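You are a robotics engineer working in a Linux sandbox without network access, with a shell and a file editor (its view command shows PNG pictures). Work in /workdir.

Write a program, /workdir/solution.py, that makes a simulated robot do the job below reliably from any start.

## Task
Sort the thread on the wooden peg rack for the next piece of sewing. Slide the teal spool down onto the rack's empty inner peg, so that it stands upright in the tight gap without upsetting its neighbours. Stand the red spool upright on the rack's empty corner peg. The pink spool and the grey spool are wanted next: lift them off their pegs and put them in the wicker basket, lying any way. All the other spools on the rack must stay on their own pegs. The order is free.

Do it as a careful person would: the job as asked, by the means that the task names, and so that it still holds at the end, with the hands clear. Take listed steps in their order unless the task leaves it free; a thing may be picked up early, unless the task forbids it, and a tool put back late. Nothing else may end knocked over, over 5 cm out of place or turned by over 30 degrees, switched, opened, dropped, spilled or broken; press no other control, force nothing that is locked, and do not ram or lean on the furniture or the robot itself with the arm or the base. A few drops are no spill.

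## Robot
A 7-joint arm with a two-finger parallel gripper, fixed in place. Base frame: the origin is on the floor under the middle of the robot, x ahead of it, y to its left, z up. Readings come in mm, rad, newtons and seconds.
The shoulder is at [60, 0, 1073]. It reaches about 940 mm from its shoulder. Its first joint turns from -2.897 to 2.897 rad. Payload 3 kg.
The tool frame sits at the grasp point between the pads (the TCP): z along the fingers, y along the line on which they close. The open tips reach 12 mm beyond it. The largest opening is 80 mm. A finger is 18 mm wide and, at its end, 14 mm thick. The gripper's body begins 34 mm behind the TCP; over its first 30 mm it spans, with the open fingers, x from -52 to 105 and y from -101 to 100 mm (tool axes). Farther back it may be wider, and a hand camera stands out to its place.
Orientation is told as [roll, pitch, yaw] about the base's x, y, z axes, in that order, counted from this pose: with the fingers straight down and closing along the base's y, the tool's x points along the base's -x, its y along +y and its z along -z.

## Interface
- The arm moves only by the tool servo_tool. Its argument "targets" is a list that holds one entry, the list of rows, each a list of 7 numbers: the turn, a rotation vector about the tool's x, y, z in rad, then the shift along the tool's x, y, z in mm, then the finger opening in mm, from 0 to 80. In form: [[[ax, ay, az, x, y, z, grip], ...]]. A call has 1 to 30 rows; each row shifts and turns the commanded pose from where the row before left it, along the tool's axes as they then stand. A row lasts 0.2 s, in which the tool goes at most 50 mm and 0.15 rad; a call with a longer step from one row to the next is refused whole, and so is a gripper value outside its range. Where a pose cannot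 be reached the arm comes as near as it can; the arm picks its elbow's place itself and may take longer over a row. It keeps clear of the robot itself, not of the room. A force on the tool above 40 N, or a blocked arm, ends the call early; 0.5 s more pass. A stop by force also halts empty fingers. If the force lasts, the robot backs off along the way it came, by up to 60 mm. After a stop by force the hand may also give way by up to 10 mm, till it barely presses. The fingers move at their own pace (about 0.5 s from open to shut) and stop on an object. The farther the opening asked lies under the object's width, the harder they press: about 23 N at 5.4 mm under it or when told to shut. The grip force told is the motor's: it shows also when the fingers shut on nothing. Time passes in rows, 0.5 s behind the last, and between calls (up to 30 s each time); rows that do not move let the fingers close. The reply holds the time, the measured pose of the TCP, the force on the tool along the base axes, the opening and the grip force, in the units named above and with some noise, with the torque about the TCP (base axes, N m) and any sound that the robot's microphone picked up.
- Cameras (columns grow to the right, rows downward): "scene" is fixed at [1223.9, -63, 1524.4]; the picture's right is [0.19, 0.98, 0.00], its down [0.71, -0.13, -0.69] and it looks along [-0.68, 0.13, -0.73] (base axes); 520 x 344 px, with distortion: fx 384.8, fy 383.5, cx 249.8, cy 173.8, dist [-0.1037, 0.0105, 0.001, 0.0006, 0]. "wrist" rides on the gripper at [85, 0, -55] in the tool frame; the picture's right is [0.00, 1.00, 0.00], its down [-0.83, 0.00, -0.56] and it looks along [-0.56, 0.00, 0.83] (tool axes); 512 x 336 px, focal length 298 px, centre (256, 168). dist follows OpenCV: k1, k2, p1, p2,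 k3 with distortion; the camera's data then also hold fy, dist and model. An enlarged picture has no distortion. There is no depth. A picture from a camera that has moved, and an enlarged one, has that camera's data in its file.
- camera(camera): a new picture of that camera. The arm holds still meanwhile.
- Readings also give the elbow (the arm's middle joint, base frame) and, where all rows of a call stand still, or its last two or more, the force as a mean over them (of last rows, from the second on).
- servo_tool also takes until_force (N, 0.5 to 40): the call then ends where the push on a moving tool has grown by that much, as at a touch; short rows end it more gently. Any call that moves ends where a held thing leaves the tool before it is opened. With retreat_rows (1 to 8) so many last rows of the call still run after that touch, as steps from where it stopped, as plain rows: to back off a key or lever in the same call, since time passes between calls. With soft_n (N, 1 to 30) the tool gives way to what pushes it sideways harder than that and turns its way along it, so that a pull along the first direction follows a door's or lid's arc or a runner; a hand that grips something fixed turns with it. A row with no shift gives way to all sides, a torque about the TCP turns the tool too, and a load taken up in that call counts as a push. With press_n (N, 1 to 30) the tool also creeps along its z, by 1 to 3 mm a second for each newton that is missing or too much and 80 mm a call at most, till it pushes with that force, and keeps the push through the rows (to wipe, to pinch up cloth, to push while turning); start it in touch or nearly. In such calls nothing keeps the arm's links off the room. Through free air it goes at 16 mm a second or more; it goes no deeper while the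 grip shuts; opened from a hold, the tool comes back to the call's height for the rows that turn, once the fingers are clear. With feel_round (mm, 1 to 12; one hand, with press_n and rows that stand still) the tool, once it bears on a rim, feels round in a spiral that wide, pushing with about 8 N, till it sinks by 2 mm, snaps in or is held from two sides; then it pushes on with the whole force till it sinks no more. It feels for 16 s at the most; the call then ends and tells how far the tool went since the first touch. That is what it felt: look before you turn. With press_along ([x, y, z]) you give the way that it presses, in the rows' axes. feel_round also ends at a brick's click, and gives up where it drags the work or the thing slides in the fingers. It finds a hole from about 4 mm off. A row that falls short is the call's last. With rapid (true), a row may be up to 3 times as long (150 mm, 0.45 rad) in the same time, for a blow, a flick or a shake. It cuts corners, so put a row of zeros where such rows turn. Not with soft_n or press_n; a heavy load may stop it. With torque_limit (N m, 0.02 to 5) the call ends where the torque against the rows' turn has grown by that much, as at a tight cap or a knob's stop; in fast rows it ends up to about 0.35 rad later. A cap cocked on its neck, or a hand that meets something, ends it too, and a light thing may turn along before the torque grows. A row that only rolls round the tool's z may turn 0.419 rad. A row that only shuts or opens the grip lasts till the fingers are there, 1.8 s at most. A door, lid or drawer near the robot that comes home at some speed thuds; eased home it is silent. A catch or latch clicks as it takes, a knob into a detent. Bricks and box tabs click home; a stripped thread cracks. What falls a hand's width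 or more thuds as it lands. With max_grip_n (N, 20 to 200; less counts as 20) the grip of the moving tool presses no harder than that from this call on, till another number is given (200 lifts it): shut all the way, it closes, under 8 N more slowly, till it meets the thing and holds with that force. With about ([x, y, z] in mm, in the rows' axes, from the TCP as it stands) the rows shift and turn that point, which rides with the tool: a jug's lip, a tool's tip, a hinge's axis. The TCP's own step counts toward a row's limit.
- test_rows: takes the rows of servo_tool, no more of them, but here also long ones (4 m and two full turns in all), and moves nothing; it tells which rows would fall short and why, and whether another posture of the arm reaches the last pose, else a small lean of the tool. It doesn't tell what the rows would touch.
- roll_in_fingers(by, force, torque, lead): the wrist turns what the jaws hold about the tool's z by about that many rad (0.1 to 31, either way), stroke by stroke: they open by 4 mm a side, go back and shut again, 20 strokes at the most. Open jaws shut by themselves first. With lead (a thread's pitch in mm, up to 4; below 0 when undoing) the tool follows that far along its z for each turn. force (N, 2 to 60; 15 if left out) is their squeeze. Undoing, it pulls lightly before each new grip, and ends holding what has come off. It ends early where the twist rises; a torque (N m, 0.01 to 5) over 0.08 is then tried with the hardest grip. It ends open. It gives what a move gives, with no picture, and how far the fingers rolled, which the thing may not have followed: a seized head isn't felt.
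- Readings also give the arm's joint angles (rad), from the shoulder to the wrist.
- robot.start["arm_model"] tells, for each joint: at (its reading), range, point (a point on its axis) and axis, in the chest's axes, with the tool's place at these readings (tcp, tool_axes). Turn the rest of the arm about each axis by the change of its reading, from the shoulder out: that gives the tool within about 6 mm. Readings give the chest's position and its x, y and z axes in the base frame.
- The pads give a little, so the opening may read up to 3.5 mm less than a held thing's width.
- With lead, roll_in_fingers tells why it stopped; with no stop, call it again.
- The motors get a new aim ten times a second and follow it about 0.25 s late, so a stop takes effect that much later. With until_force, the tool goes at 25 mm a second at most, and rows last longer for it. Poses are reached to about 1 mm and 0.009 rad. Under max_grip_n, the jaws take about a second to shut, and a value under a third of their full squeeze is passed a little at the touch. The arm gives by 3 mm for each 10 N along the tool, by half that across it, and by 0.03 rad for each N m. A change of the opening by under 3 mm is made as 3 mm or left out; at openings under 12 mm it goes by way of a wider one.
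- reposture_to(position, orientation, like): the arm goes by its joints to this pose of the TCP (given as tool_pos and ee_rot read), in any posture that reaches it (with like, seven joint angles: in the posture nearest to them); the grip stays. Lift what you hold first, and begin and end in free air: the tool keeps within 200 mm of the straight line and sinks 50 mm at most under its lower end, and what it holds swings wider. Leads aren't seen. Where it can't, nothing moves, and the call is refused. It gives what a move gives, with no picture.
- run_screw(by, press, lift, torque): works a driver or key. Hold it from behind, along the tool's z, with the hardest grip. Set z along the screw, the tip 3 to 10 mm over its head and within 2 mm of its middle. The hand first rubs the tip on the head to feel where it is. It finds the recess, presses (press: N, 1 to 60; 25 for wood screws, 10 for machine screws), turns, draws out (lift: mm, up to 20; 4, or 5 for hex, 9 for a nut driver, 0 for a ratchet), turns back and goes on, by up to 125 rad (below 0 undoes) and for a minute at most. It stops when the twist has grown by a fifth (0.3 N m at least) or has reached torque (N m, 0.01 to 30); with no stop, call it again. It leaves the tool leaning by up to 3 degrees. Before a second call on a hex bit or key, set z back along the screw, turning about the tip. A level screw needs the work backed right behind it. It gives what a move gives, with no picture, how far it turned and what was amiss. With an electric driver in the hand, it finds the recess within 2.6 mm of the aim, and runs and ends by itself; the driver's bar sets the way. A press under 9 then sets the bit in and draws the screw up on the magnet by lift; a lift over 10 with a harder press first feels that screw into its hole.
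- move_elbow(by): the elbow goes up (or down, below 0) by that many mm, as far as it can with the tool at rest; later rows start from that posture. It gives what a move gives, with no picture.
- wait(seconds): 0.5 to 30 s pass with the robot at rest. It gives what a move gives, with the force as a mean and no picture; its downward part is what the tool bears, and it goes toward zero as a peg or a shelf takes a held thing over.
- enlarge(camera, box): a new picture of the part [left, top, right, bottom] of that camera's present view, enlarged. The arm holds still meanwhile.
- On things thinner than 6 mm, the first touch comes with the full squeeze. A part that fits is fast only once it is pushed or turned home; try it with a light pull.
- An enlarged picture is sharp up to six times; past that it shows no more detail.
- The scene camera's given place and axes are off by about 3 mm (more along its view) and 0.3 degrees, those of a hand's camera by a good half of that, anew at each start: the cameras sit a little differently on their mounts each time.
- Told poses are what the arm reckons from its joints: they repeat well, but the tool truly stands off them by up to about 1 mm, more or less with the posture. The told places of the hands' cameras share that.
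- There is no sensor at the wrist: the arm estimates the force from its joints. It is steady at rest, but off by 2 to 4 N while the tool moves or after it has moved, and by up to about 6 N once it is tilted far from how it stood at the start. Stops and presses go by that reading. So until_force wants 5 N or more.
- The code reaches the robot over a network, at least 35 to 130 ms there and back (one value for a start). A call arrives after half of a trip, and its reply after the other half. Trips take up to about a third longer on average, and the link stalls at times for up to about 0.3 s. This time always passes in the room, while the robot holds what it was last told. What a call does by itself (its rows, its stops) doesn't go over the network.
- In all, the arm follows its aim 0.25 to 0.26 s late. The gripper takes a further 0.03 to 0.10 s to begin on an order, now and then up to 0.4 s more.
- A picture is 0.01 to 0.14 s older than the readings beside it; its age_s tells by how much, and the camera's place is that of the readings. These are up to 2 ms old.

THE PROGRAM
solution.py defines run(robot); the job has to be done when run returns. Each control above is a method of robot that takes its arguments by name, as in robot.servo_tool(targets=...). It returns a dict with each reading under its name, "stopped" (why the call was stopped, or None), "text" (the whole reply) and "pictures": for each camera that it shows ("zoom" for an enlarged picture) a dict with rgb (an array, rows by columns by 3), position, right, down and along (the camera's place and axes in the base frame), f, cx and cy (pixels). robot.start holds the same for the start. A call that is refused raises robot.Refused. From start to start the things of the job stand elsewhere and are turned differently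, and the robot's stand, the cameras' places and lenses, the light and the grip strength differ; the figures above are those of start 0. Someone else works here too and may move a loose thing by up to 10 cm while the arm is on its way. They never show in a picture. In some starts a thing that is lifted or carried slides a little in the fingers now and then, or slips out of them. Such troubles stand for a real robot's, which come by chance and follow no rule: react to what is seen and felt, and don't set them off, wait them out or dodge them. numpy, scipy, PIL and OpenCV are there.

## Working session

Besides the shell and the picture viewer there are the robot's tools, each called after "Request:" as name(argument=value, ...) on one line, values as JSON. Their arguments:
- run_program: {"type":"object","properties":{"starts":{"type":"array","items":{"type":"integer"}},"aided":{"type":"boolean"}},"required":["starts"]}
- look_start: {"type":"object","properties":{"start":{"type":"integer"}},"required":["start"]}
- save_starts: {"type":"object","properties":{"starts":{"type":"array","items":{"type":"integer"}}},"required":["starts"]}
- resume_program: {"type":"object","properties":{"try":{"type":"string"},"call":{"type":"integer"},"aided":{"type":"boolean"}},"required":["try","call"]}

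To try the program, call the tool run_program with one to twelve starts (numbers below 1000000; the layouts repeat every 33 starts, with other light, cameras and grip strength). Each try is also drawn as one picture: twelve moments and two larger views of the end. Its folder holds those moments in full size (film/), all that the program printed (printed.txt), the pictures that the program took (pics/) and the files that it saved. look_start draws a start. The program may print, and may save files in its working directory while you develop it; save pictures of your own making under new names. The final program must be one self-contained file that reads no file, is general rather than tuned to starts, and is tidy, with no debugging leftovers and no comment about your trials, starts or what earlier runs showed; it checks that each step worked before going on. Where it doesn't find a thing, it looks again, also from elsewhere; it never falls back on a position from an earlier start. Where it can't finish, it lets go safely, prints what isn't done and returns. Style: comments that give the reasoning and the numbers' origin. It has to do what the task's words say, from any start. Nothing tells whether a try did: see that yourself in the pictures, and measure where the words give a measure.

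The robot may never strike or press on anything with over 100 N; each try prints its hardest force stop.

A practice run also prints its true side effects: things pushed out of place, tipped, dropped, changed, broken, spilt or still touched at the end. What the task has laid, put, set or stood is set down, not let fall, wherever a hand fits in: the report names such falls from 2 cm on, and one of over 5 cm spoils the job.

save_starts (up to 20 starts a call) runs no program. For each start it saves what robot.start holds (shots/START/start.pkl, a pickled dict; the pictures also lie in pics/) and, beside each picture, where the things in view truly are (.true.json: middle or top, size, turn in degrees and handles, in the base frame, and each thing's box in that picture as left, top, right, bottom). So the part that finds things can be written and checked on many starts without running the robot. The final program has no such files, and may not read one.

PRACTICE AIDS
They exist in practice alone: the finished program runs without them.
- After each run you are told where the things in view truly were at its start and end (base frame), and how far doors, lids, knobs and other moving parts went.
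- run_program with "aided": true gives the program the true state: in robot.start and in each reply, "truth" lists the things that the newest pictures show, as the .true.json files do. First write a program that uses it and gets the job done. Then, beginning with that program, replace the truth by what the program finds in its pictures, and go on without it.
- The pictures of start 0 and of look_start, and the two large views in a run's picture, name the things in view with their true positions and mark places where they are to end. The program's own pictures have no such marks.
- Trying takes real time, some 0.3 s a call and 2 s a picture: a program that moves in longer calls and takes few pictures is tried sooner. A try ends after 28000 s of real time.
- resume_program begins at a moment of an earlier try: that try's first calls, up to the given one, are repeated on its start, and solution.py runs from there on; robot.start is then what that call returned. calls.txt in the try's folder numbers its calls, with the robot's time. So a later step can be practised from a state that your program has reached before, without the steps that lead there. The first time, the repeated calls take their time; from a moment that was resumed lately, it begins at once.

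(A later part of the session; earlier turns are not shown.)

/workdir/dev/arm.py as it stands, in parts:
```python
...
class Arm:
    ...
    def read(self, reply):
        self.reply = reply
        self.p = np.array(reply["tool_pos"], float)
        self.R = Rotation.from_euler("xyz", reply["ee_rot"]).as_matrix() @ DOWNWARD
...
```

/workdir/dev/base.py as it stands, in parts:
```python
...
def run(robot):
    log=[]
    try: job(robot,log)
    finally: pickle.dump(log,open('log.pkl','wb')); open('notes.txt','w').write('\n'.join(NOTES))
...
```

View /workdir/dev/t.png

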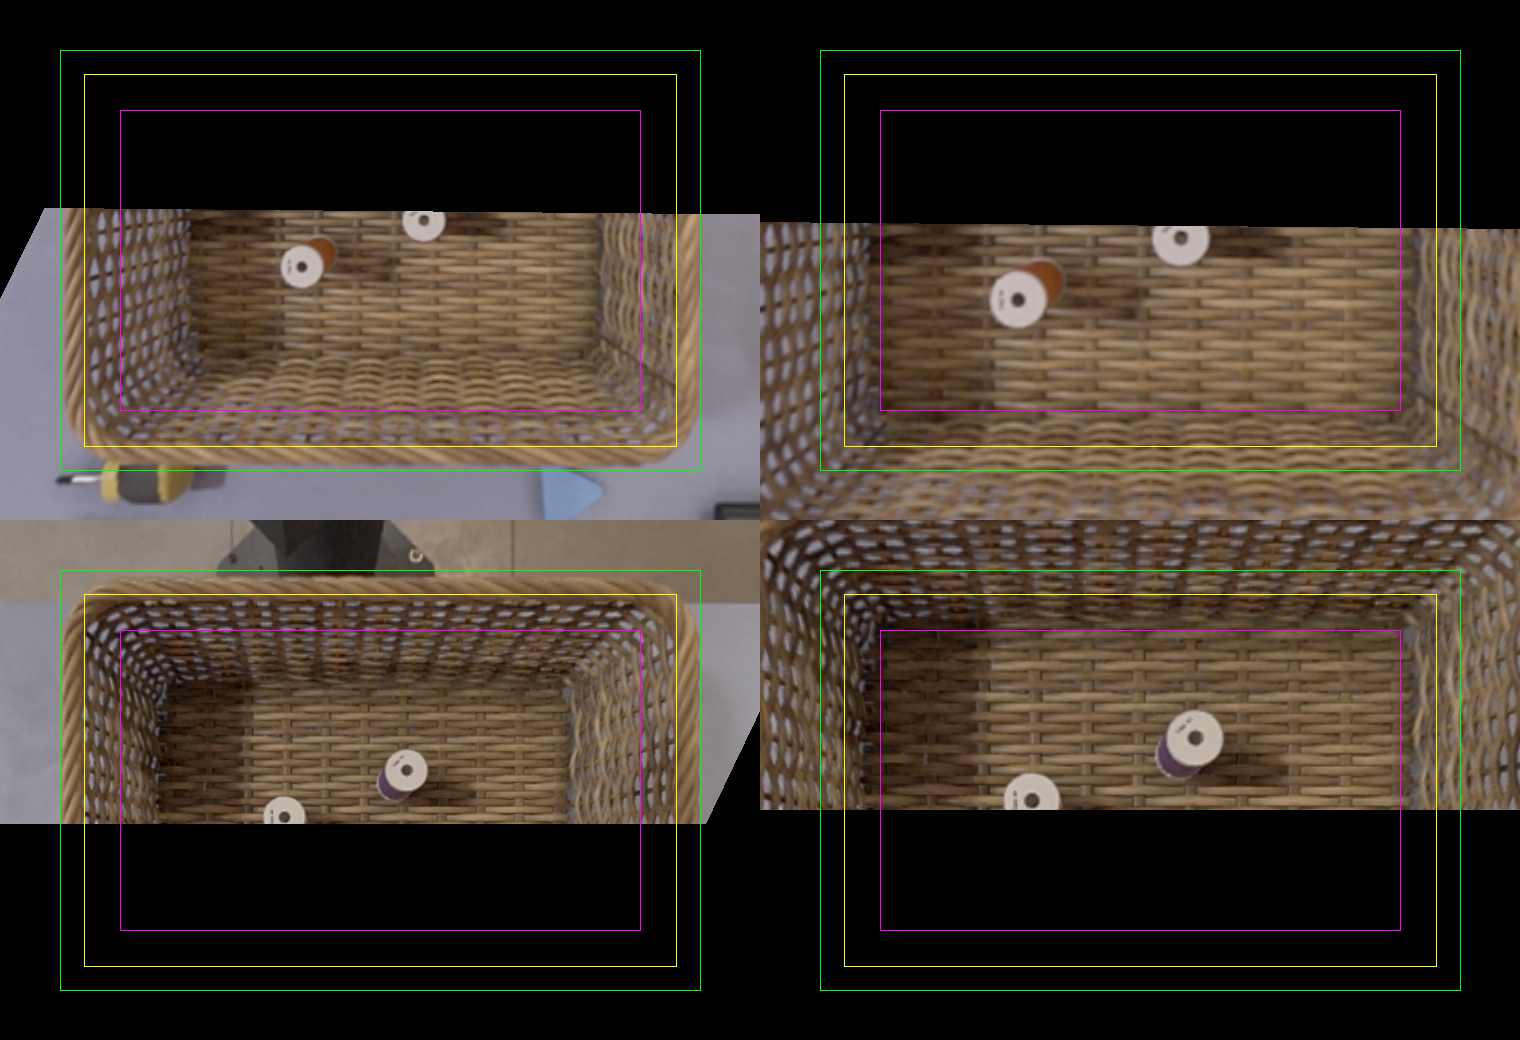

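```bash
mkdir -p /workdir/src; cd /workdir; cat > src/a_base.py <<'E'
"""Sorts the thread spools on the peg rack.

The teal spool goes onto the empty inner peg, the red one onto the empty corner peg, and the
pink and grey ones from their pegs into the basket. Each spool is handled in a loop of "find it,
plan, move it, look at the result", so a spool that is moved, slides or falls is simply found again.

Lengths are in mm and angles in rad; places are in the base frame unless told otherwise.
"""
from collections import namedtuple

import cv2
import numpy as np
from scipy import ndimage
from scipy.optimize import least_squares
from scipy.spatial.transform import Rotation

# ------------------------------------------------------------------------------------------------
# Sizes of the things, as measured. Where they stand is found anew in every run.
# ------------------------------------------------------------------------------------------------
TABLE_Z = 750.0
SPOOL_R, SPOOL_H = 12.0, 48.0
FLANGE_R, FLANGE_H = 11.75, 3.0         # the white discs at both ends, as they show in pictures
THREAD_R, BORE_R = 11.2, 3.3
BOARD_HALF, BOARD_Z = np.array([125.0, 48.0]), TABLE_Z + 14
PEG_R, PEG_TOP = 2.5, BOARD_Z + 38
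PEGS = np.array([(x, y) for y in (-23, 23) for x in range(-100, 101, 40)], float)   # rack's frame
CORNER_PEGS = (0, 5, 6, 11)
RACK_TOP = BOARD_Z + SPOOL_H
BASKET_HALF, BASKET_CORNER = np.array([158.0, 102.0]), 32.0     # the rim's outer outline
BASKET_FLOOR, BASKET_RIM = TABLE_Z + 8, TABLE_Z + 100
BASKET_WALL, BASKET_TAPER = 12.0, 0.12  # the rim's width; the wall comes in by 0.12 mm per mm down

# Thread colours in percent of the white of a spool's end. Only their direction in RGB is used,
# so "grey" stands for black and white thread too; brightness tells those three apart.
THREADS = {"teal": (12, 27, 33), "red": (42, 12, 14), "pink": (62, 35, 44), "grey": (40, 39, 39),
           "purple": (29, 17, 35), "orange": (66, 34, 15), "brown": (34, 23, 17),
           "blue": (14, 19, 34), "green": (17, 30, 16), "yellow": (69, 55, 13)}

UP = np.array([0.0, 0.0, 1.0])

# A spool's axis points to its labelled end, which is the top.
Spool = namedtuple("Spool", "centre axis")


def standing(xy, support):
    return Spool(np.array([xy[0], xy[1], support + SPOOL_H / 2]), UP)


def is_on_end(spool):
    return abs(spool.axis[2]) > np.cos(np.radians(10))


def norm(v):
    return np.linalg.norm(v, axis=-1)


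def unit(v):
    v = np.asarray(v, float)
    return v / np.maximum(norm(v), 1e-9)[..., None]


def wrap(angle):
    return (angle + np.pi) % (2 * np.pi) - np.pi


def flat(angle):
    """Level unit vectors that point along these azimuths."""
    return np.stack([np.cos(angle), np.sin(angle), np.zeros_like(angle)], -1)


def at_height(xy, z):
    xy = np.asarray(xy, float)[..., :2]
    return np.concatenate([xy, np.broadcast_to(z, xy.shape[:-1])[..., None]], -1)


def turned(xy, angle):
    c, s = np.cos(angle), np.sin(angle)
    return np.stack([c * xy[..., 0] - s * xy[..., 1], s * xy[..., 0] + c * xy[..., 1]], -1)


def to_base(frame, xy):
    """A frame is (x, y, yaw) on the table."""
    return frame[..., :2] + turned(np.asarray(xy, float), frame[..., 2])


def to_frame(frame, xy):
    return turned(np.asarray(xy, float)[..., :2] - frame[:2], -frame[2])


def beyond(a, b):
    """Signed distance from a right-angled edge, given how far a point is beyond its two faces."""
    return np.hypot(np.maximum(a, 0), np.maximum(b, 0)) + np.minimum(np.maximum(a, b), 0)


def outside_box(xy, half, corner=0.0):
    q = np.abs(xy) - half + corner
    return beyond(q[..., 0], q[..., 1]) - corner


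def outside_spool(points, spool):
    d = points - spool.centre
    along = d @ spool.axis
    across = np.sqrt(np.maximum(np.einsum("...i,...i", d, d) - along ** 2, 0))
    return beyond(across - SPOOL_R, np.abs(along) - SPOOL_H / 2)


def maximise(score, start, spread, rounds=8, draws=300):
    """Cross-entropy search; score takes many guesses at once. Returns the best and its score."""
    rng = np.random.default_rng(0)
    best, mean, spread = np.array(start, float), np.array(start, float), np.array(spread, float)
    guesses = mean + spread * rng.standard_normal((draws, len(mean)))
    for _ in range(rounds):
        guesses[0] = best
        values = score(guesses)
        elite = guesses[np.argsort(-values)[:max(draws // 12, 10)]]
        best, mean = elite[0], elite.mean(0)
        covariance = 1.5 * np.cov(elite.T) + np.diag((0.01 * spread) ** 2)
        guesses = rng.multivariate_normal(mean, covariance, draws)
    return best, values.max()


E
cat > src/b_vision.py <<'E'
# ------------------------------------------------------------------------------------------------
# Pictures
# ------------------------------------------------------------------------------------------------
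class View:
    """A picture with its camera. The correction is a shift and a turn in the camera's own axes."""

    def __init__(self, picture, correction=np.zeros(6)):
        self.rgb = np.asarray(picture["rgb"], np.float32)
        self.light = (self.rgb.min(axis=2) + self.rgb.mean(axis=2)) / 2    # high only for white
        self.size = np.array(self.rgb.shape[1::-1])
        self.hidden = np.zeros(self.light.shape, bool)
        self.f = np.array([picture["f"], picture.get("fy", picture["f"])], float)
        self.c = np.array([picture["cx"], picture["cy"]], float) - 0.5     # to pixel indices
        self.dist = None if picture.get("dist") is None else np.array(picture["dist"], float)
        u, _, vt = np.linalg.svd(np.array([picture[k] for k in ("right", "down", "along")]).T)
        self.told = np.array(picture["position"], float), u @ vt
        self.correct(correction)

    def correct(self, correction):
        position, axes = self.told
        self.position = position + axes @ correction[:3]
        self.axes = axes @ Rotation.from_rotvec(correction[3:6]).as_matrix()

    def project(self, points):
        q = (points - self.position) @ self.axes
        x, y = (q[..., i] / np.maximum(q[..., 2], 1e-3) for i in (0, 1))
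        if self.dist is not None:
            k1, k2, p1, p2, k3 = self.dist
            r2 = np.minimum(x * x + y * y, 1.5)     # the lens model folds back far outside the view
            gain = 1 + r2 * (k1 + r2 * (k2 + r2 * k3))
            x, y = (x * gain + 2 * p1 * x * y + p2 * (r2 + 2 * x * x),
                    y * gain + p1 * (r2 + 2 * y * y) + 2 * p2 * x * y)
        return np.clip(np.stack([x, y], -1) * self.f + self.c, -9999, 9999)

    def on_plane(self, pixels, z):
        """Where the rays through these pixels meet a level plane."""
        pixels = np.asarray(pixels, float)
        n = (pixels.reshape(-1, 2) - self.c) / self.f
        if self.dist is not None:
            n = cv2.undistortPoints(n[:, None], np.eye(3), self.dist)[:, 0]
        rays = np.c_[n, np.ones(len(n))] @ self.axes.T
        reach = (z - self.position[2]) / np.minimum(rays[:, 2:], -0.05)
        return (self.position + rays * reach)[:, :2].reshape(pixels.shape)

    def sample(self, points, image):
        """The image's values at these points; NaN outside the picture."""
        uv = self.project(points).astype(np.float32)
        shape = uv.shape[:-1]
        uv = uv.reshape(-1, shape[-1], 2)
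        values = cv2.remap(image, uv[..., 0], uv[..., 1], cv2.INTER_LINEAR,
                           borderMode=cv2.BORDER_CONSTANT, borderValue=(np.nan,) * 4)
        return values.reshape(shape + image.shape[2:])

    def hide(self, points):
        """Marks the part of the picture that a convex thing with these points covers."""
        mask = self.hidden.astype(np.uint8)
        hull = cv2.convexHull(self.project(points).astype(np.int32))
        cv2.fillConvexPoly(mask, hull, 1)
        cv2.polylines(mask, [hull], True, 1, int(0.08 * self.f[0]))   # 4 mm more, at the fingers
        self.hidden = mask > 0

    def masked(self, image):
        image = np.array(image, np.float32)
        image[self.hidden] = np.nan
        return image

    def sees(self, points):
        return np.isfinite(self.sample(np.atleast_2d(points), self.masked(self.light)))

    def pixel_size(self, point):
        return norm(point - self.position) / self.f[0]

    def log_colour(self, blur):
        return np.log(cv2.GaussianBlur(self.rgb, (0, 0), blur) + 4)     # + 4 tames noise in the dark

    def plan_grid(self, z, step):
        """Points on a level plane that cover the picture, as far as the arm could reach."""
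        edge = np.stack(np.meshgrid(*(np.linspace(0, n - 1, 5) for n in self.size)), -1)
        xy = np.clip(self.on_plane(edge, z).reshape(-1, 2), -1050, 1050)
        axes = (np.arange(low, high + step, step) for low, high in zip(xy.min(0), xy.max(0)))
        return at_height(np.stack(np.meshgrid(*axes), -1), z)


def peaks(score, least, spacing, most):
    """Indices of the highest local maxima of a map."""
    found = (score == cv2.dilate(score, np.ones((spacing, spacing)))) & (score > least)
    return sorted(zip(*np.nonzero(found)), key=lambda index: -score[index])[:most]


# ------------------------------------------------------------------------------------------------
# Standing spools: a white disc with a dark bore
# ------------------------------------------------------------------------------------------------
# pixel: the bore's middle; z: the height at which the disc has its true size; white: its colour
End = namedtuple("End", "pixel z white")


def end_candidates(view, z):
    """Places on a level plane that look like a white ring, darker inside and around."""
    step = 1.5
    grid = view.plan_grid(z, step)
    plan = view.sample(grid, view.light)
    radius = np.hypot(*np.mgrid[-12:13, -12:13]) * step

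    def ring(inner, outer):
        kernel = np.clip(np.minimum(outer - radius, radius - inner) / step + 0.5, 0, 1)
        return cv2.filter2D(np.nan_to_num(plan), -1, kernel / kernel.sum())

    bore, face, around = ring(-step, 2.5), ring(5.5, 10), ring(13.5, 16.5)
    score = np.minimum(face - bore, 1.5 * (face - around)) / (face + 20) * np.isfinite(plan)
    found = peaks(score, 0.1, 9, 60)
    return np.array([grid[index][:2] for index in found]).reshape(-1, 2)


def steepest(slopes, offsets):
    """Where each row of slopes is highest, to a fraction of a step; NaN if that is out of view."""
    rows = np.arange(len(slopes))
    index = np.clip(np.nan_to_num(slopes, nan=np.inf).argmax(1), 1, len(offsets) - 2)
    a, b, c = (slopes[rows, index + k] for k in (-1, 0, 1))
    fraction = np.clip(0.5 * (a - c) / np.minimum(a - 2 * b + c, -1e-6), -1, 1)
    return offsets[index] + fraction * (offsets[1] - offsets[0])


def fit_circle(points, noise):
    """The middle of a circle through the points, and the share of them that lie on it."""
    circle, weights = np.r_[points.mean(0), BORE_R], np.ones(len(points))
    for _ in range(8):
        slope = np.c_[unit(points - circle[:2]), np.ones(len(points))] * weights[:, None]
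        miss = norm(points - circle[:2]) - circle[2]
        circle += np.linalg.lstsq(slope, miss * weights, rcond=None)[0]
        miss = norm(points - circle[:2]) - circle[2]
        weights = 1 / (1 + (miss / noise) ** 2)
    return circle[:2], np.mean(np.abs(miss) < 2 * noise)


def measure_end(view, xy, z):
    """Measures the spool end near xy from its edges. None if it is not one."""
    spokes = flat(np.linspace(0, 2 * np.pi, 48, endpoint=False))[:, :2]
    radii = np.arange(0, 17, 0.1)
    near_bore, near_rim = (radii > 1.2) & (radii < 5.8), (radii > 9) & (radii < 15.5)
    pixel_size = view.pixel_size(at_height(xy, z))
    centre = xy
    for _ in range(3):
        points = at_height(centre + spokes[:, None] * radii[:, None], z)
        profiles = view.sample(points, view.light)
        if np.isnan(profiles[:, radii < 7.5]).any():
            return None
        slopes = ndimage.gaussian_filter1d(profiles, max(6 * pixel_size, 1.5), axis=1, order=1)
        edge = centre + spokes * steepest(slopes[:, near_bore], radii[near_bore])[:, None]
        centre, roundness = fit_circle(edge, max(0.15, 0.3 * pixel_size))
        if norm(centre - xy) > 4:
            return None
    on_face = (radii > 5.5) & (radii < 9.5)
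    face = np.nanmedian(profiles[:, on_face], axis=1)
    # Toward the camera the flange's own side hides the disc's edge, so the far side is measured.
    far_side = spokes @ unit(centre - view.position[:2]) > -0.2
    rim = steepest(-slopes[:, near_rim], radii[near_rim])[far_side]
    rim = rim[np.isfinite(rim)]
    if roundness < 0.7 or len(rim) < 8:
        return None
    dark_bore = profiles[:, radii < 2].mean() < 0.72 * np.median(face)
    even_face = np.percentile(face, 15) > 0.65 * np.median(face)
    round_rim = np.mean(np.abs(rim - np.median(rim)) < max(0.6, 0.6 * pixel_size)) > 0.55
    if not (dark_bore and even_face and round_rim):
        return None
    true_z = view.position[2] - (view.position[2] - z) * FLANGE_R / np.median(rim)
    white = np.nanmedian(view.sample(points[:, on_face], view.rgb), axis=(0, 1))
    return End(view.project(at_height(centre, z)), true_z, white)


def find_ends(view):
    z = RACK_TOP - 7        # halfway between the tops of spools on the table and on the rack
    ends = []
    for xy in end_candidates(view, z):
        end = measure_end(view, xy, z)
        if end and all(norm(end.pixel - other.pixel) > 3 for other in ends):
            ends.append(end)
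    return ends


def thread_colour(view, spool, white, others):
    """A standing spool's thread colour as a share of its end's white. None if it does not show."""
    top = spool.centre + UP * SPOOL_H / 2
    sight = view.position - top
    if norm(sight[:2]) < 0.25 * sight[2]:       # from straight above the thread is a glossy sliver
        return None
    # The upper part of the thread is the least shaded by neighbours.
    angle, depth = np.meshgrid(np.arctan2(sight[1], sight[0]) + np.linspace(-0.7, 0.7, 7),
                               np.linspace(9, 22, 6))
    points = (top + THREAD_R * flat(angle) - UP * depth[..., None]).reshape(-1, 3)
    clear = view.sees(points)
    rays = points[:, None] + unit(view.position - points)[:, None] * np.arange(4, 70, 4)[:, None]
    for other in others:
        if norm(other.centre - spool.centre) > SPOOL_R:
            clear &= outside_spool(rays, other).min(1) > 1.5
    if clear.sum() < 10:
        return None
    return np.median(view.sample(points[clear], view.rgb), axis=0) / white


def colour_gap(colour, name):
    """The angle in RGB between a colour and a named thread's."""
    return np.arccos(np.clip(unit(colour) @ unit(THREADS[name]), -1, 1))


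# ------------------------------------------------------------------------------------------------
# The rack: a lattice of spool ends
# ------------------------------------------------------------------------------------------------
def match_pegs(rack, tops, tolerance):
    """Pairs (index of a top, index of its peg)."""
    gaps = norm(tops[:, None] - to_base(rack, PEGS))
    return [(i, int(row.argmin())) for i, row in enumerate(gaps) if row.min() < tolerance]


def align_rack(rack, tops, pairs):
    """The rack's frame fitted to the paired tops; the old yaw counts as much as a 20 mm lever."""
    seen, pegs = tops[[i for i, _ in pairs]], PEGS[[peg for _, peg in pairs]]
    a, b = turned(pegs - pegs.mean(0), rack[2]), seen - seen.mean(0)
    yaw = rack[2] + np.arctan2(np.sum(a[:, 0] * b[:, 1] - a[:, 1] * b[:, 0]), np.sum(a * b) + 400)
    return np.r_[seen.mean(0) - turned(pegs.mean(0), yaw), yaw]


def find_rack(tops, tolerance):
    """The lattice that explains most tops, with its y away from the robot, and their pairs."""
    best, best_score = None, 0
    for i, j in zip(*np.nonzero(np.abs(norm(tops[:, None] - tops) - 80) < tolerance)):
        yaw = np.arctan2(*(tops[j] - tops[i])[::-1])       # two tops, two pegs apart in one row
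        if flat(yaw + np.pi / 2)[:2] @ tops[i] < 0:
            continue
        racks = np.c_[tops[i] - turned(PEGS, yaw), np.full(len(PEGS), yaw)]
        gaps = norm(to_base(racks[:, None], PEGS)[:, :, None] - tops).min(2)
        scores = np.clip(1 - (gaps / (1.5 * tolerance)) ** 2, 0, None).sum(1)
        if scores.max() > best_score:
            best, best_score = racks[scores.argmax()], scores.max()
    if best_score < 5:      # fewer than half of the spools could be a chance pattern
        return None, []
    best = align_rack(best, tops, match_pegs(best, tops, 1.5 * tolerance))
    return best, match_pegs(best, tops, tolerance)


def calibrate(rack, sightings):
    """The wrist camera's mounting error and the rack's frame, from the lattice seen from all round.

    A sighting is (view, pixels of bores, their pegs). Each view may also be off by itself, since
    the arm's told pose is off by up to a millimetre, depending on its posture.
    """
    def misses(x):
        errors = [x[:3] / 2.5, x[3:6] / 0.004, x[9:] / 0.5]       # the stated tolerances
        for (view, pixels, pegs), shift in zip(sightings, x[9:].reshape(-1, 3)):
            view.correct(x[:6])
            seen = view.on_plane(pixels, RACK_TOP + shift[2]) + shift[:2]
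            errors.append((seen - to_base(x[6:9], PEGS[pegs])).ravel() / 0.2)
        return np.concatenate(errors)

    start = np.r_[np.zeros(6), rack, np.zeros(3 * len(sightings))]
    x = least_squares(misses, start, x_scale="jac", loss="soft_l1", f_scale=2.0).x
    misses(x)       # leaves the views corrected
    return x[:6], x[6:9]


# ------------------------------------------------------------------------------------------------
# The basket: warm in colour against the blue table, and rough against the brown floor
# ------------------------------------------------------------------------------------------------
def warmth(view, blur):
    colour = view.log_colour(blur)
    return colour[..., 0] - colour[..., 2]


def spot_basket(view):
    """The basket's rough frame, searched for all over a picture. None if it is not in it."""
    step = 6.0
    grid = view.plan_grid(BASKET_RIM - 25, step)     # a side view shows the walls as well as the rim
    fine, coarse = (view.log_colour(blur)[..., 0] for blur in (0.7, 2.5))
    roughness = cv2.GaussianBlur(np.minimum(np.abs(fine - coarse), 0.12), (0, 0), 2.5)
    warm = warmth(view, 2.0)
    warm -= np.percentile(warm, 5)      # the table is the coolest large thing, whatever the cast
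    wicker = np.clip((warm - 0.3) / 0.25, 0, 1) * np.clip((roughness - 0.015) / 0.025, 0, 1)
    plan = np.nan_to_num(view.sample(grid, view.masked(wicker)), nan=0.25)
    offsets = np.stack(np.meshgrid(*[np.arange(-38, 39) * step] * 2), -1)
    best, best_score = None, 0.35
    for yaw in np.radians(np.arange(0, 180, 6)):
        out = outside_box(turned(offsets, -yaw), BASKET_HALF, BASKET_CORNER)
        inside, around = out < 0, (out > 10) & (out < 40)
        score = cv2.filter2D(plan, -1, inside / inside.sum() - 0.7 * around / around.sum(),
                             borderType=cv2.BORDER_CONSTANT)
        index = np.unravel_index(score.argmax(), score.shape)
        if score[index] > best_score:
            best, best_score = np.r_[grid[index][:2], yaw], score[index]
    return best


def rim_outline():
    """Points along the straight parts of the rim's outer edge, and their outward normals."""
    points, normals = [], []
    for axis in (0, 1):
        extent = BASKET_HALF[1 - axis] - BASKET_CORNER
        for sign in (-1, 1):
            for along in np.arange(-extent, extent + 1, 7):
                points.append(np.roll([sign * BASKET_HALF[axis], along], axis))
                normals.append(np.roll([sign, 0.0], axis))
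    return np.array(points), np.array(normals)


def fit_basket(view, basket):
    """Fits the rim's outline in a picture from above. None unless it shows well on three sides."""
    points, normals = rim_outline()
    z = BASKET_RIM - BASKET_WALL / 2
    for reach, spread in ((16, (20, 20, 0.12)), (8, (6, 6, 0.04)), (3, (2, 2, 0.01))):
        blur = max(0.4 * reach / view.pixel_size(at_height(basket, z)), 0.8)
        image = view.masked(warmth(view, blur))

        def contrast(frames):
            inner, outer = (view.sample(at_height(to_base(frames[:, None], points + k * normals), z),
                                        image) for k in (-reach, reach))
            return np.clip(inner - outer, -0.1, 0.4)

        # Points out of view count as a weak edge, so the fit neither seeks nor shuns them.
        basket, _ = maximise(lambda frames: np.nan_to_num(contrast(frames), nan=0.12).mean(1),
                             basket, spread, rounds=6)
    sharp = np.nan_to_num(contrast(basket[None])[0]) > 0.1
    sides = sum(np.sum(sharp[(normals == n).all(1)]) >= 7 for n in np.unique(normals, axis=0))
    return basket if sides >= 3 else None


E
cat > dev/t3.py <<'E'
import sys,pickle,time,json
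exec(open('src/a_base.py').read()+open('src/b_vision.py').read())
np.set_printoptions(precision=1,suppress=True,linewidth=200)
LAY=json.load(open('dev/layouts.json'))
def err(f,xy,yaw): return None if f is None else np.r_[f[:2]-xy[:2],np.degrees(wrap(2*(f[2]-yaw))/2)].round(1).tolist()
for s in range(33):
    d=pickle.load(open(f'shots/{s}/start.pkl','rb')); lay=LAY[str(s)]; v=View(d['pictures']['scene'])
    t=time.time(); c=end_candidates(v,RACK_TOP); r,p=find_rack(c,5); t1=time.time(); b=spot_basket(v); t2=time.time()
    print(s,len(c),len(p),err(r,lay['rack'],lay['yaw']),'B',err(b,lay['basket'],np.radians(lay['byaw'])),end=' || ' if s%2==0 else '\n')
print(t1-t,t2-t1)
for s in range(4):
    L=pickle.load(open(f'runs/007_start{s}/log.pkl','rb')); lay=LAY[str(s)]; S=[]
    for e in L[:3]:
        v=View(e['pic']); E=find_ends(v); tops=v.on_plane([x.pixel for x in E],RACK_TOP)
        if e['tag']=='survey': r,p=find_rack(tops,3)
        p=match_pegs(r,tops,7); S.append((v,np.array([E[i].pixel for i,_ in p]),[k for _,k in p]))
        print(e['tag'],len(E),len(p),np.array([E[i].z for i,_ in p])-812)
    cor,r=calibrate(r,S); print('cal',cor[:3],np.degrees(cor[3:]).round(2).tolist(),err(r,lay['rack'],lay['yaw']))
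    for v,px,pg in S:
        e=v.on_plane(px,RACK_TOP)-to_base(r,PEGS[pg]); print('   res',e.mean(0).round(2).tolist(),e.std(0).round(2).tolist(),end='')
    print()
    for e in L:
        if e['tag'] in('pink basket high','pink basket','grey basket high','grey basket'):
            v=View(e['pic'],cor); t=time.time(); b=fit_basket(v,np.r_[np.array(lay['basket'][:2])+[15,-12],np.radians(lay['byaw']+6)]); print('  B',err(b,lay['basket'],np.radians(lay['byaw'])),end='')
    print(time.time()-t)
E
python3 dev/t3.py
```

```text
0 60 10 [1.9, -8.9, 0.4] B [35.6, -53.5, 9.0] || 1 60 10 [-7.8, -1.2, -0.5] B [-8.9, -16.0, -2.0]
2 60 10 [1.1, -1.1, -0.3] B [-1.7, -1.0, 3.0] || 3 60 10 [5.5, -4.8, 0.2] B [13.1, -3.9, 0.0]
4 60 10 [0.4, 2.3, -0.2] B [6.9, 21.4, 3.0] || 5 60 10 [5.2, 0.5, -0.4] B [53.6, -29.0, -62.0]
6 60 10 [-3.9, -5.9, 0.0] B [-10.7, -13.7, 3.0] || 7 60 10 [-0.6, -1.0, 0.3] B [55.0, 1.0, -3.0]
8 60 10 [0.2, 7.5, 0.3] B [-5.6, 3.4, -1.0] || 9 60 10 [5.5, -6.7, 0.1] B [42.0, -44.3, 0.0]
10 60 10 [0.4, -2.4, 0.2] B [11.1, -20.0, 1.0] || 11 60 10 [-0.3, -1.3, 0.3] B [44.7, 1.5, 1.0]
12 60 10 [4.8, -0.6, -0.3] B [1.0, -4.9, 4.0] || 13 60 10 [-2.1, -0.3, -0.3] B [-4.0, 0.1, 0.0]
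14 60 10 [-2.4, 1.2, -0.4] B [-5.3, 1.5, 3.0] || 15 60 10 [-2.0, 5.7, 0.1] B [51.0, 9.0, 3.0]
16 60 10 [2.8, 4.0, 0.0] B [50.0, 4.0, 2.0] || 17 60 10 [-1.2, 6.7, 0.2] B [7.6, -1.0, -1.0]
18 60 10 [-2.5, -3.4, -0.0] B [32.5, -8.2, 5.0] || 19 60 10 [1.1, 0.2, 0.2] B [39.0, -29.8, 1.0]
20 60 10 [0.3, 1.6, -0.3] B [26.2, -17.2, 6.0] || 21 60 10 [0.9, -5.1, 0.5] B [-0.3, -16.2, 6.0]
22 60 10 [2.4, -3.3, -0.0] B [-1.8, -3.0, 0.0] || 23 60 10 [-8.4, 0.6, 0.3] B [0.9, -10.5, 6.0]
24 60 10 [0.5, 0.1, -0.1] B [-16.0, -8.0, 2.0] || 25 60 10 [4.7, -0.1, -0.0] B [56.0, 6.2, -6.0]
26 60 10 [1.2, -3.3, -0.2] B [45.0, -59.4, 0.0] || 27 60 10 [2.9, -3.8, -0.2] B [-7.4, 1.8, 6.0]
28 60 10 [3.3, -2.1, -0.0] B [-15.0, 11.0, -1.0] || 29 60 0 None B [-0.1, -12.0, -3.0]
30 60 10 [6.5, 1.8, -0.0] B [13.0, -6.0, -3.0] || 31 60 9 [-0.9, -3.1, -0.2] B [5.7, -2.0, 0.0]
32 60 10 [-5.2, -0.8, 0.0] B [25.5, -33.9, 3.0] || 0.23376035690307617 0.10301637649536133
 ** On entry to DLASCL parameter number  4 had an illegal value
 ** On entry to DLASCL parameter number  4 had an illegal valueTraceback (most recent call last):
  File "/workdir/dev/t3.py", line 14, in <module>
    v=View(e['pic']); E=find_ends(v); tops=v.on_plane([x.pixel for x in E],RACK_TOP)
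                        ~~~~~~~~~^^^
  File "<string>", line 295, in find_ends
  File "<string>", line 270, in measure_end
  File "<string>", line 250, in fit_circle
    x, resids, rank, s = _umath_linalg.lstsq(a, b, rcond,
                         ~~~~~~~~~~~~~~~~~~~^^^^^^^^^^^^^
                                             signature=signature)
                                             ^^^^^^^^^^^^^^^^^^^^
    raise LinAlgError("SVD did not converge in Linear Least Squares")
numpy.linalg.LinAlgError: SVD did not converge in Linear Least Squares
```

```bash
cd /workdir && ls -la . src dev runs && cat src/a_base.py
```

```text
.:
total 44
drwxr-xr-x  8 agent agent  4096 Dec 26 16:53 .
drwxr-xr-x 22 root  root   4096 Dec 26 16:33 ..
drwxr-xr-x  2 agent agent  4096 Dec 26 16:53 dev
drwxr-xr-x  2 agent agent  4096 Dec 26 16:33 pics
drwxr-xr-x 14 agent agent  4096 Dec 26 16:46 runs
drwxr-xr-x 35 agent agent  4096 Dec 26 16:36 shots
-rw-r--r--  1 agent agent 11298 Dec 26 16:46 solution.py
drwxr-xr-x  2 agent agent  4096 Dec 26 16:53 src
drwxr-xr-x  3 agent agent  4096 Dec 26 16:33 start0

dev:
total 10004
drwxr-xr-x 2 agent agent    4096 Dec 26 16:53 .
drwxr-xr-x 8 agent agent    4096 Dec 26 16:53 ..
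-rw-r--r-- 1 agent agent    2503 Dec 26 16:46 arm.py
-rw-r--r-- 1 agent agent    4103 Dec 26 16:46 base.py
-rw-r--r-- 1 agent agent    2604 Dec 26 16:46 exp.py
-rw-r--r-- 1 agent agent    1271 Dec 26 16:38 hand.py
-rw-r--r-- 1 agent agent    1289 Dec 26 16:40 head.py
-rw-r--r-- 1 agent agent    1034 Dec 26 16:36 lay.py
-rw-r--r-- 1 agent agent    5436 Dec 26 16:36 layouts.json
-rw-r--r-- 1 agent agent 2410320 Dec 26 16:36 m_scene_0.png
-rw-r--r-- 1 agent agent 2419278 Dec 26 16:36 m_scene_18.png
-rw-r--r-- 1 agent agent 1610623 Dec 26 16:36 m_scene_27.png
-rw-r--r-- 1 agent agent 2373148 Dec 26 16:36 m_scene_9.png
-rw-r--r-- 1 agent agent     991 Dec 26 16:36 mont.py
-rw-r--r-- 1 agent agent     863 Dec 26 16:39 sheet.py
-rw-r--r-- 1 agent agent     882 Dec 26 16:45 show.py
-rw-r--r-- 1 agent agent 1341019 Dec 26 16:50 t.png
-rw-r--r-- 1 agent agent     597 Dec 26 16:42 t1.py
-rw-r--r-- 1 agent agent    1909 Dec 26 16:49 t2.py
-rw-r--r-- 1 agent agent    1761 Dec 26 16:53 t3.py
-rw-r--r-- 1 agent agent    6191 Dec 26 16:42 vis.py

runs:
total 56
drwxr-xr-x 14 agent agent 4096 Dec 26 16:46 .
drwxr-xr-x  8 agent agent 4096 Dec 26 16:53 ..
drwxr-xr-x  3 agent agent 4096 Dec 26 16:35 002_start1
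drwxr-xr-x  4 agent agent 4096 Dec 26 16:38 004_start3
drwxr-xr-x  4 agent agent 4096 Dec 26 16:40 005_start3
drwxr-xr-x  4 agent agent 4096 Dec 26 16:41 006_start3
drwxr-xr-x  4 agent agent 4096 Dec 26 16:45 007_start0
drwxr-xr-x  4 agent agent 4096 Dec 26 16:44 007_start1
drwxr-xr-x  4 agent agent 4096 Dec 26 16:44 007_start2
drwxr-xr-x  4 agent agent 4096 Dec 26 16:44 007_start3
drwxr-xr-x  4 agent agent 4096 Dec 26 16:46 008_start0
drwxr-xr-x  4 agent agent 4096 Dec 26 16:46 008_start3
drwxr-xr-x  4 agent agent 4096 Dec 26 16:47 008_start4
drwxr-xr-x  4 agent agent 4096 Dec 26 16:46 008_start6

src:
total 32
drwxr-xr-x 2 agent agent  4096 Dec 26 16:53 .
drwxr-xr-x 8 agent agent  4096 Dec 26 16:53 ..
-rw-r--r-- 1 agent agent  4544 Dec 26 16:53 a_base.py
-rw-r--r-- 1 agent agent 16244 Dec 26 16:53 b_vision.py
"""Sorts the thread spools on the peg rack.

The teal spool goes onto the empty inner peg, the red one onto the empty corner peg, and the
pink and grey ones from their pegs into the basket. Each spool is handled in a loop of "find it,
plan, move it, look at the result", so a spool that is moved, slides or falls is simply found again.

Lengths are in mm and angles in rad; places are in the base frame unless told otherwise.
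"""
from collections import namedtuple

import cv2
import numpy as np
from scipy import ndimage
from scipy.optimize import least_squares
from scipy.spatial.transform import Rotation

# ------------------------------------------------------------------------------------------------
# Sizes of the things, as measured. Where they stand is found anew in every run.
# ------------------------------------------------------------------------------------------------
TABLE_Z = 750.0
SPOOL_R, SPOOL_H = 12.0, 48.0
FLANGE_R, FLANGE_H = 11.75, 3.0         # the white discs at both ends, as they show in pictures
THREAD_R, BORE_R = 11.2, 3.3
BOARD_HALF, BOARD_Z = np.array([125.0, 48.0]), TABLE_Z + 14
PEG_R, PEG_TOP = 2.5, BOARD_Z + 38
PEGS = np.array([(x, y) for y in (-23, 23) for x in range(-100, 101, 40)], float)   # rack's frame
CORNER_PEGS = (0, 5, 6, 11)
RACK_TOP = BOARD_Z + SPOOL_H
BASKET_HALF, BASKET_CORNER = np.array([158.0, 102.0]), 32.0     # the rim's outer outline
BASKET_FLOOR, BASKET_RIM = TABLE_Z + 8, TABLE_Z + 100
BASKET_WALL, BASKET_TAPER = 12.0, 0.12  # the rim's width; the wall comes in by 0.12 mm per mm down

# Thread colours in percent of the white of a spool's end. Only their direction in RGB is used,
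# so "grey" stands for black and white thread too; brightness tells those three apart.
THREADS = {"teal": (12, 27, 33), "red": (42, 12, 14), "pink": (62, 35, 44), "grey": (40, 39, 39),
           "purple": (29, 17, 35), "orange": (66, 34, 15), "brown": (34, 23, 17),
           "blue": (14, 19, 34), "green": (17, 30, 16), "yellow": (69, 55, 13)}

UP = np.array([0.0, 0.0, 1.0])

# A spool's axis points to its labelled end, which is the top.
Spool = namedtuple("Spool", "centre axis")


def standing(xy, support):
    return Spool(np.array([xy[0], xy[1], support + SPOOL_H / 2]), UP)


def is_on_end(spool):
    return abs(spool.axis[2]) > np.cos(np.radians(10))


def norm(v):
    return np.linalg.norm(v, axis=-1)


def unit(v):
    v = np.asarray(v, float)
    return v / np.maximum(norm(v), 1e-9)[..., None]


def wrap(angle):
    return (angle + np.pi) % (2 * np.pi) - np.pi


def flat(angle):
    """Level unit vectors that point along these azimuths."""
    return np.stack([np.cos(angle), np.sin(angle), np.zeros_like(angle)], -1)


def at_height(xy, z):
    xy = np.asarray(xy, float)[..., :2]
    return np.concatenate([xy, np.broadcast_to(z, xy.shape[:-1])[..., None]], -1)


def turned(xy, angle):
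    c, s = np.cos(angle), np.sin(angle)
    return np.stack([c * xy[..., 0] - s * xy[..., 1], s * xy[..., 0] + c * xy[..., 1]], -1)


def to_base(frame, xy):
    """A frame is (x, y, yaw) on the table."""
    return frame[..., :2] + turned(np.asarray(xy, float), frame[..., 2])


def to_frame(frame, xy):
    return turned(np.asarray(xy, float)[..., :2] - frame[:2], -frame[2])


def beyond(a, b):
    """Signed distance from a right-angled edge, given how far a point is beyond its two faces."""
    return np.hypot(np.maximum(a, 0), np.maximum(b, 0)) + np.minimum(np.maximum(a, b), 0)


def outside_box(xy, half, corner=0.0):
    q = np.abs(xy) - half + corner
    return beyond(q[..., 0], q[..., 1]) - corner


def outside_spool(points, spool):
    d = points - spool.centre
    along = d @ spool.axis
    across = np.sqrt(np.maximum(np.einsum("...i,...i", d, d) - along ** 2, 0))
    return beyond(across - SPOOL_R, np.abs(along) - SPOOL_H / 2)


def maximise(score, start, spread, rounds=8, draws=300):
    """Cross-entropy search; score takes many guesses at once. Returns the best and its score."""
    rng = np.random.default_rng(0)
    best, mean, spread = np.array(start, float), np.array(start, float), np.array(spread, float)
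    guesses = mean + spread * rng.standard_normal((draws, len(mean)))
    for _ in range(rounds):
        guesses[0] = best
        values = score(guesses)
        elite = guesses[np.argsort(-values)[:max(draws // 12, 10)]]
        best, mean = elite[0], elite.mean(0)
        covariance = 1.5 * np.cov(elite.T) + np.diag((0.01 * spread) ** 2)
        guesses = rng.multivariate_normal(mean, covariance, draws)
    return best, values.max()
```

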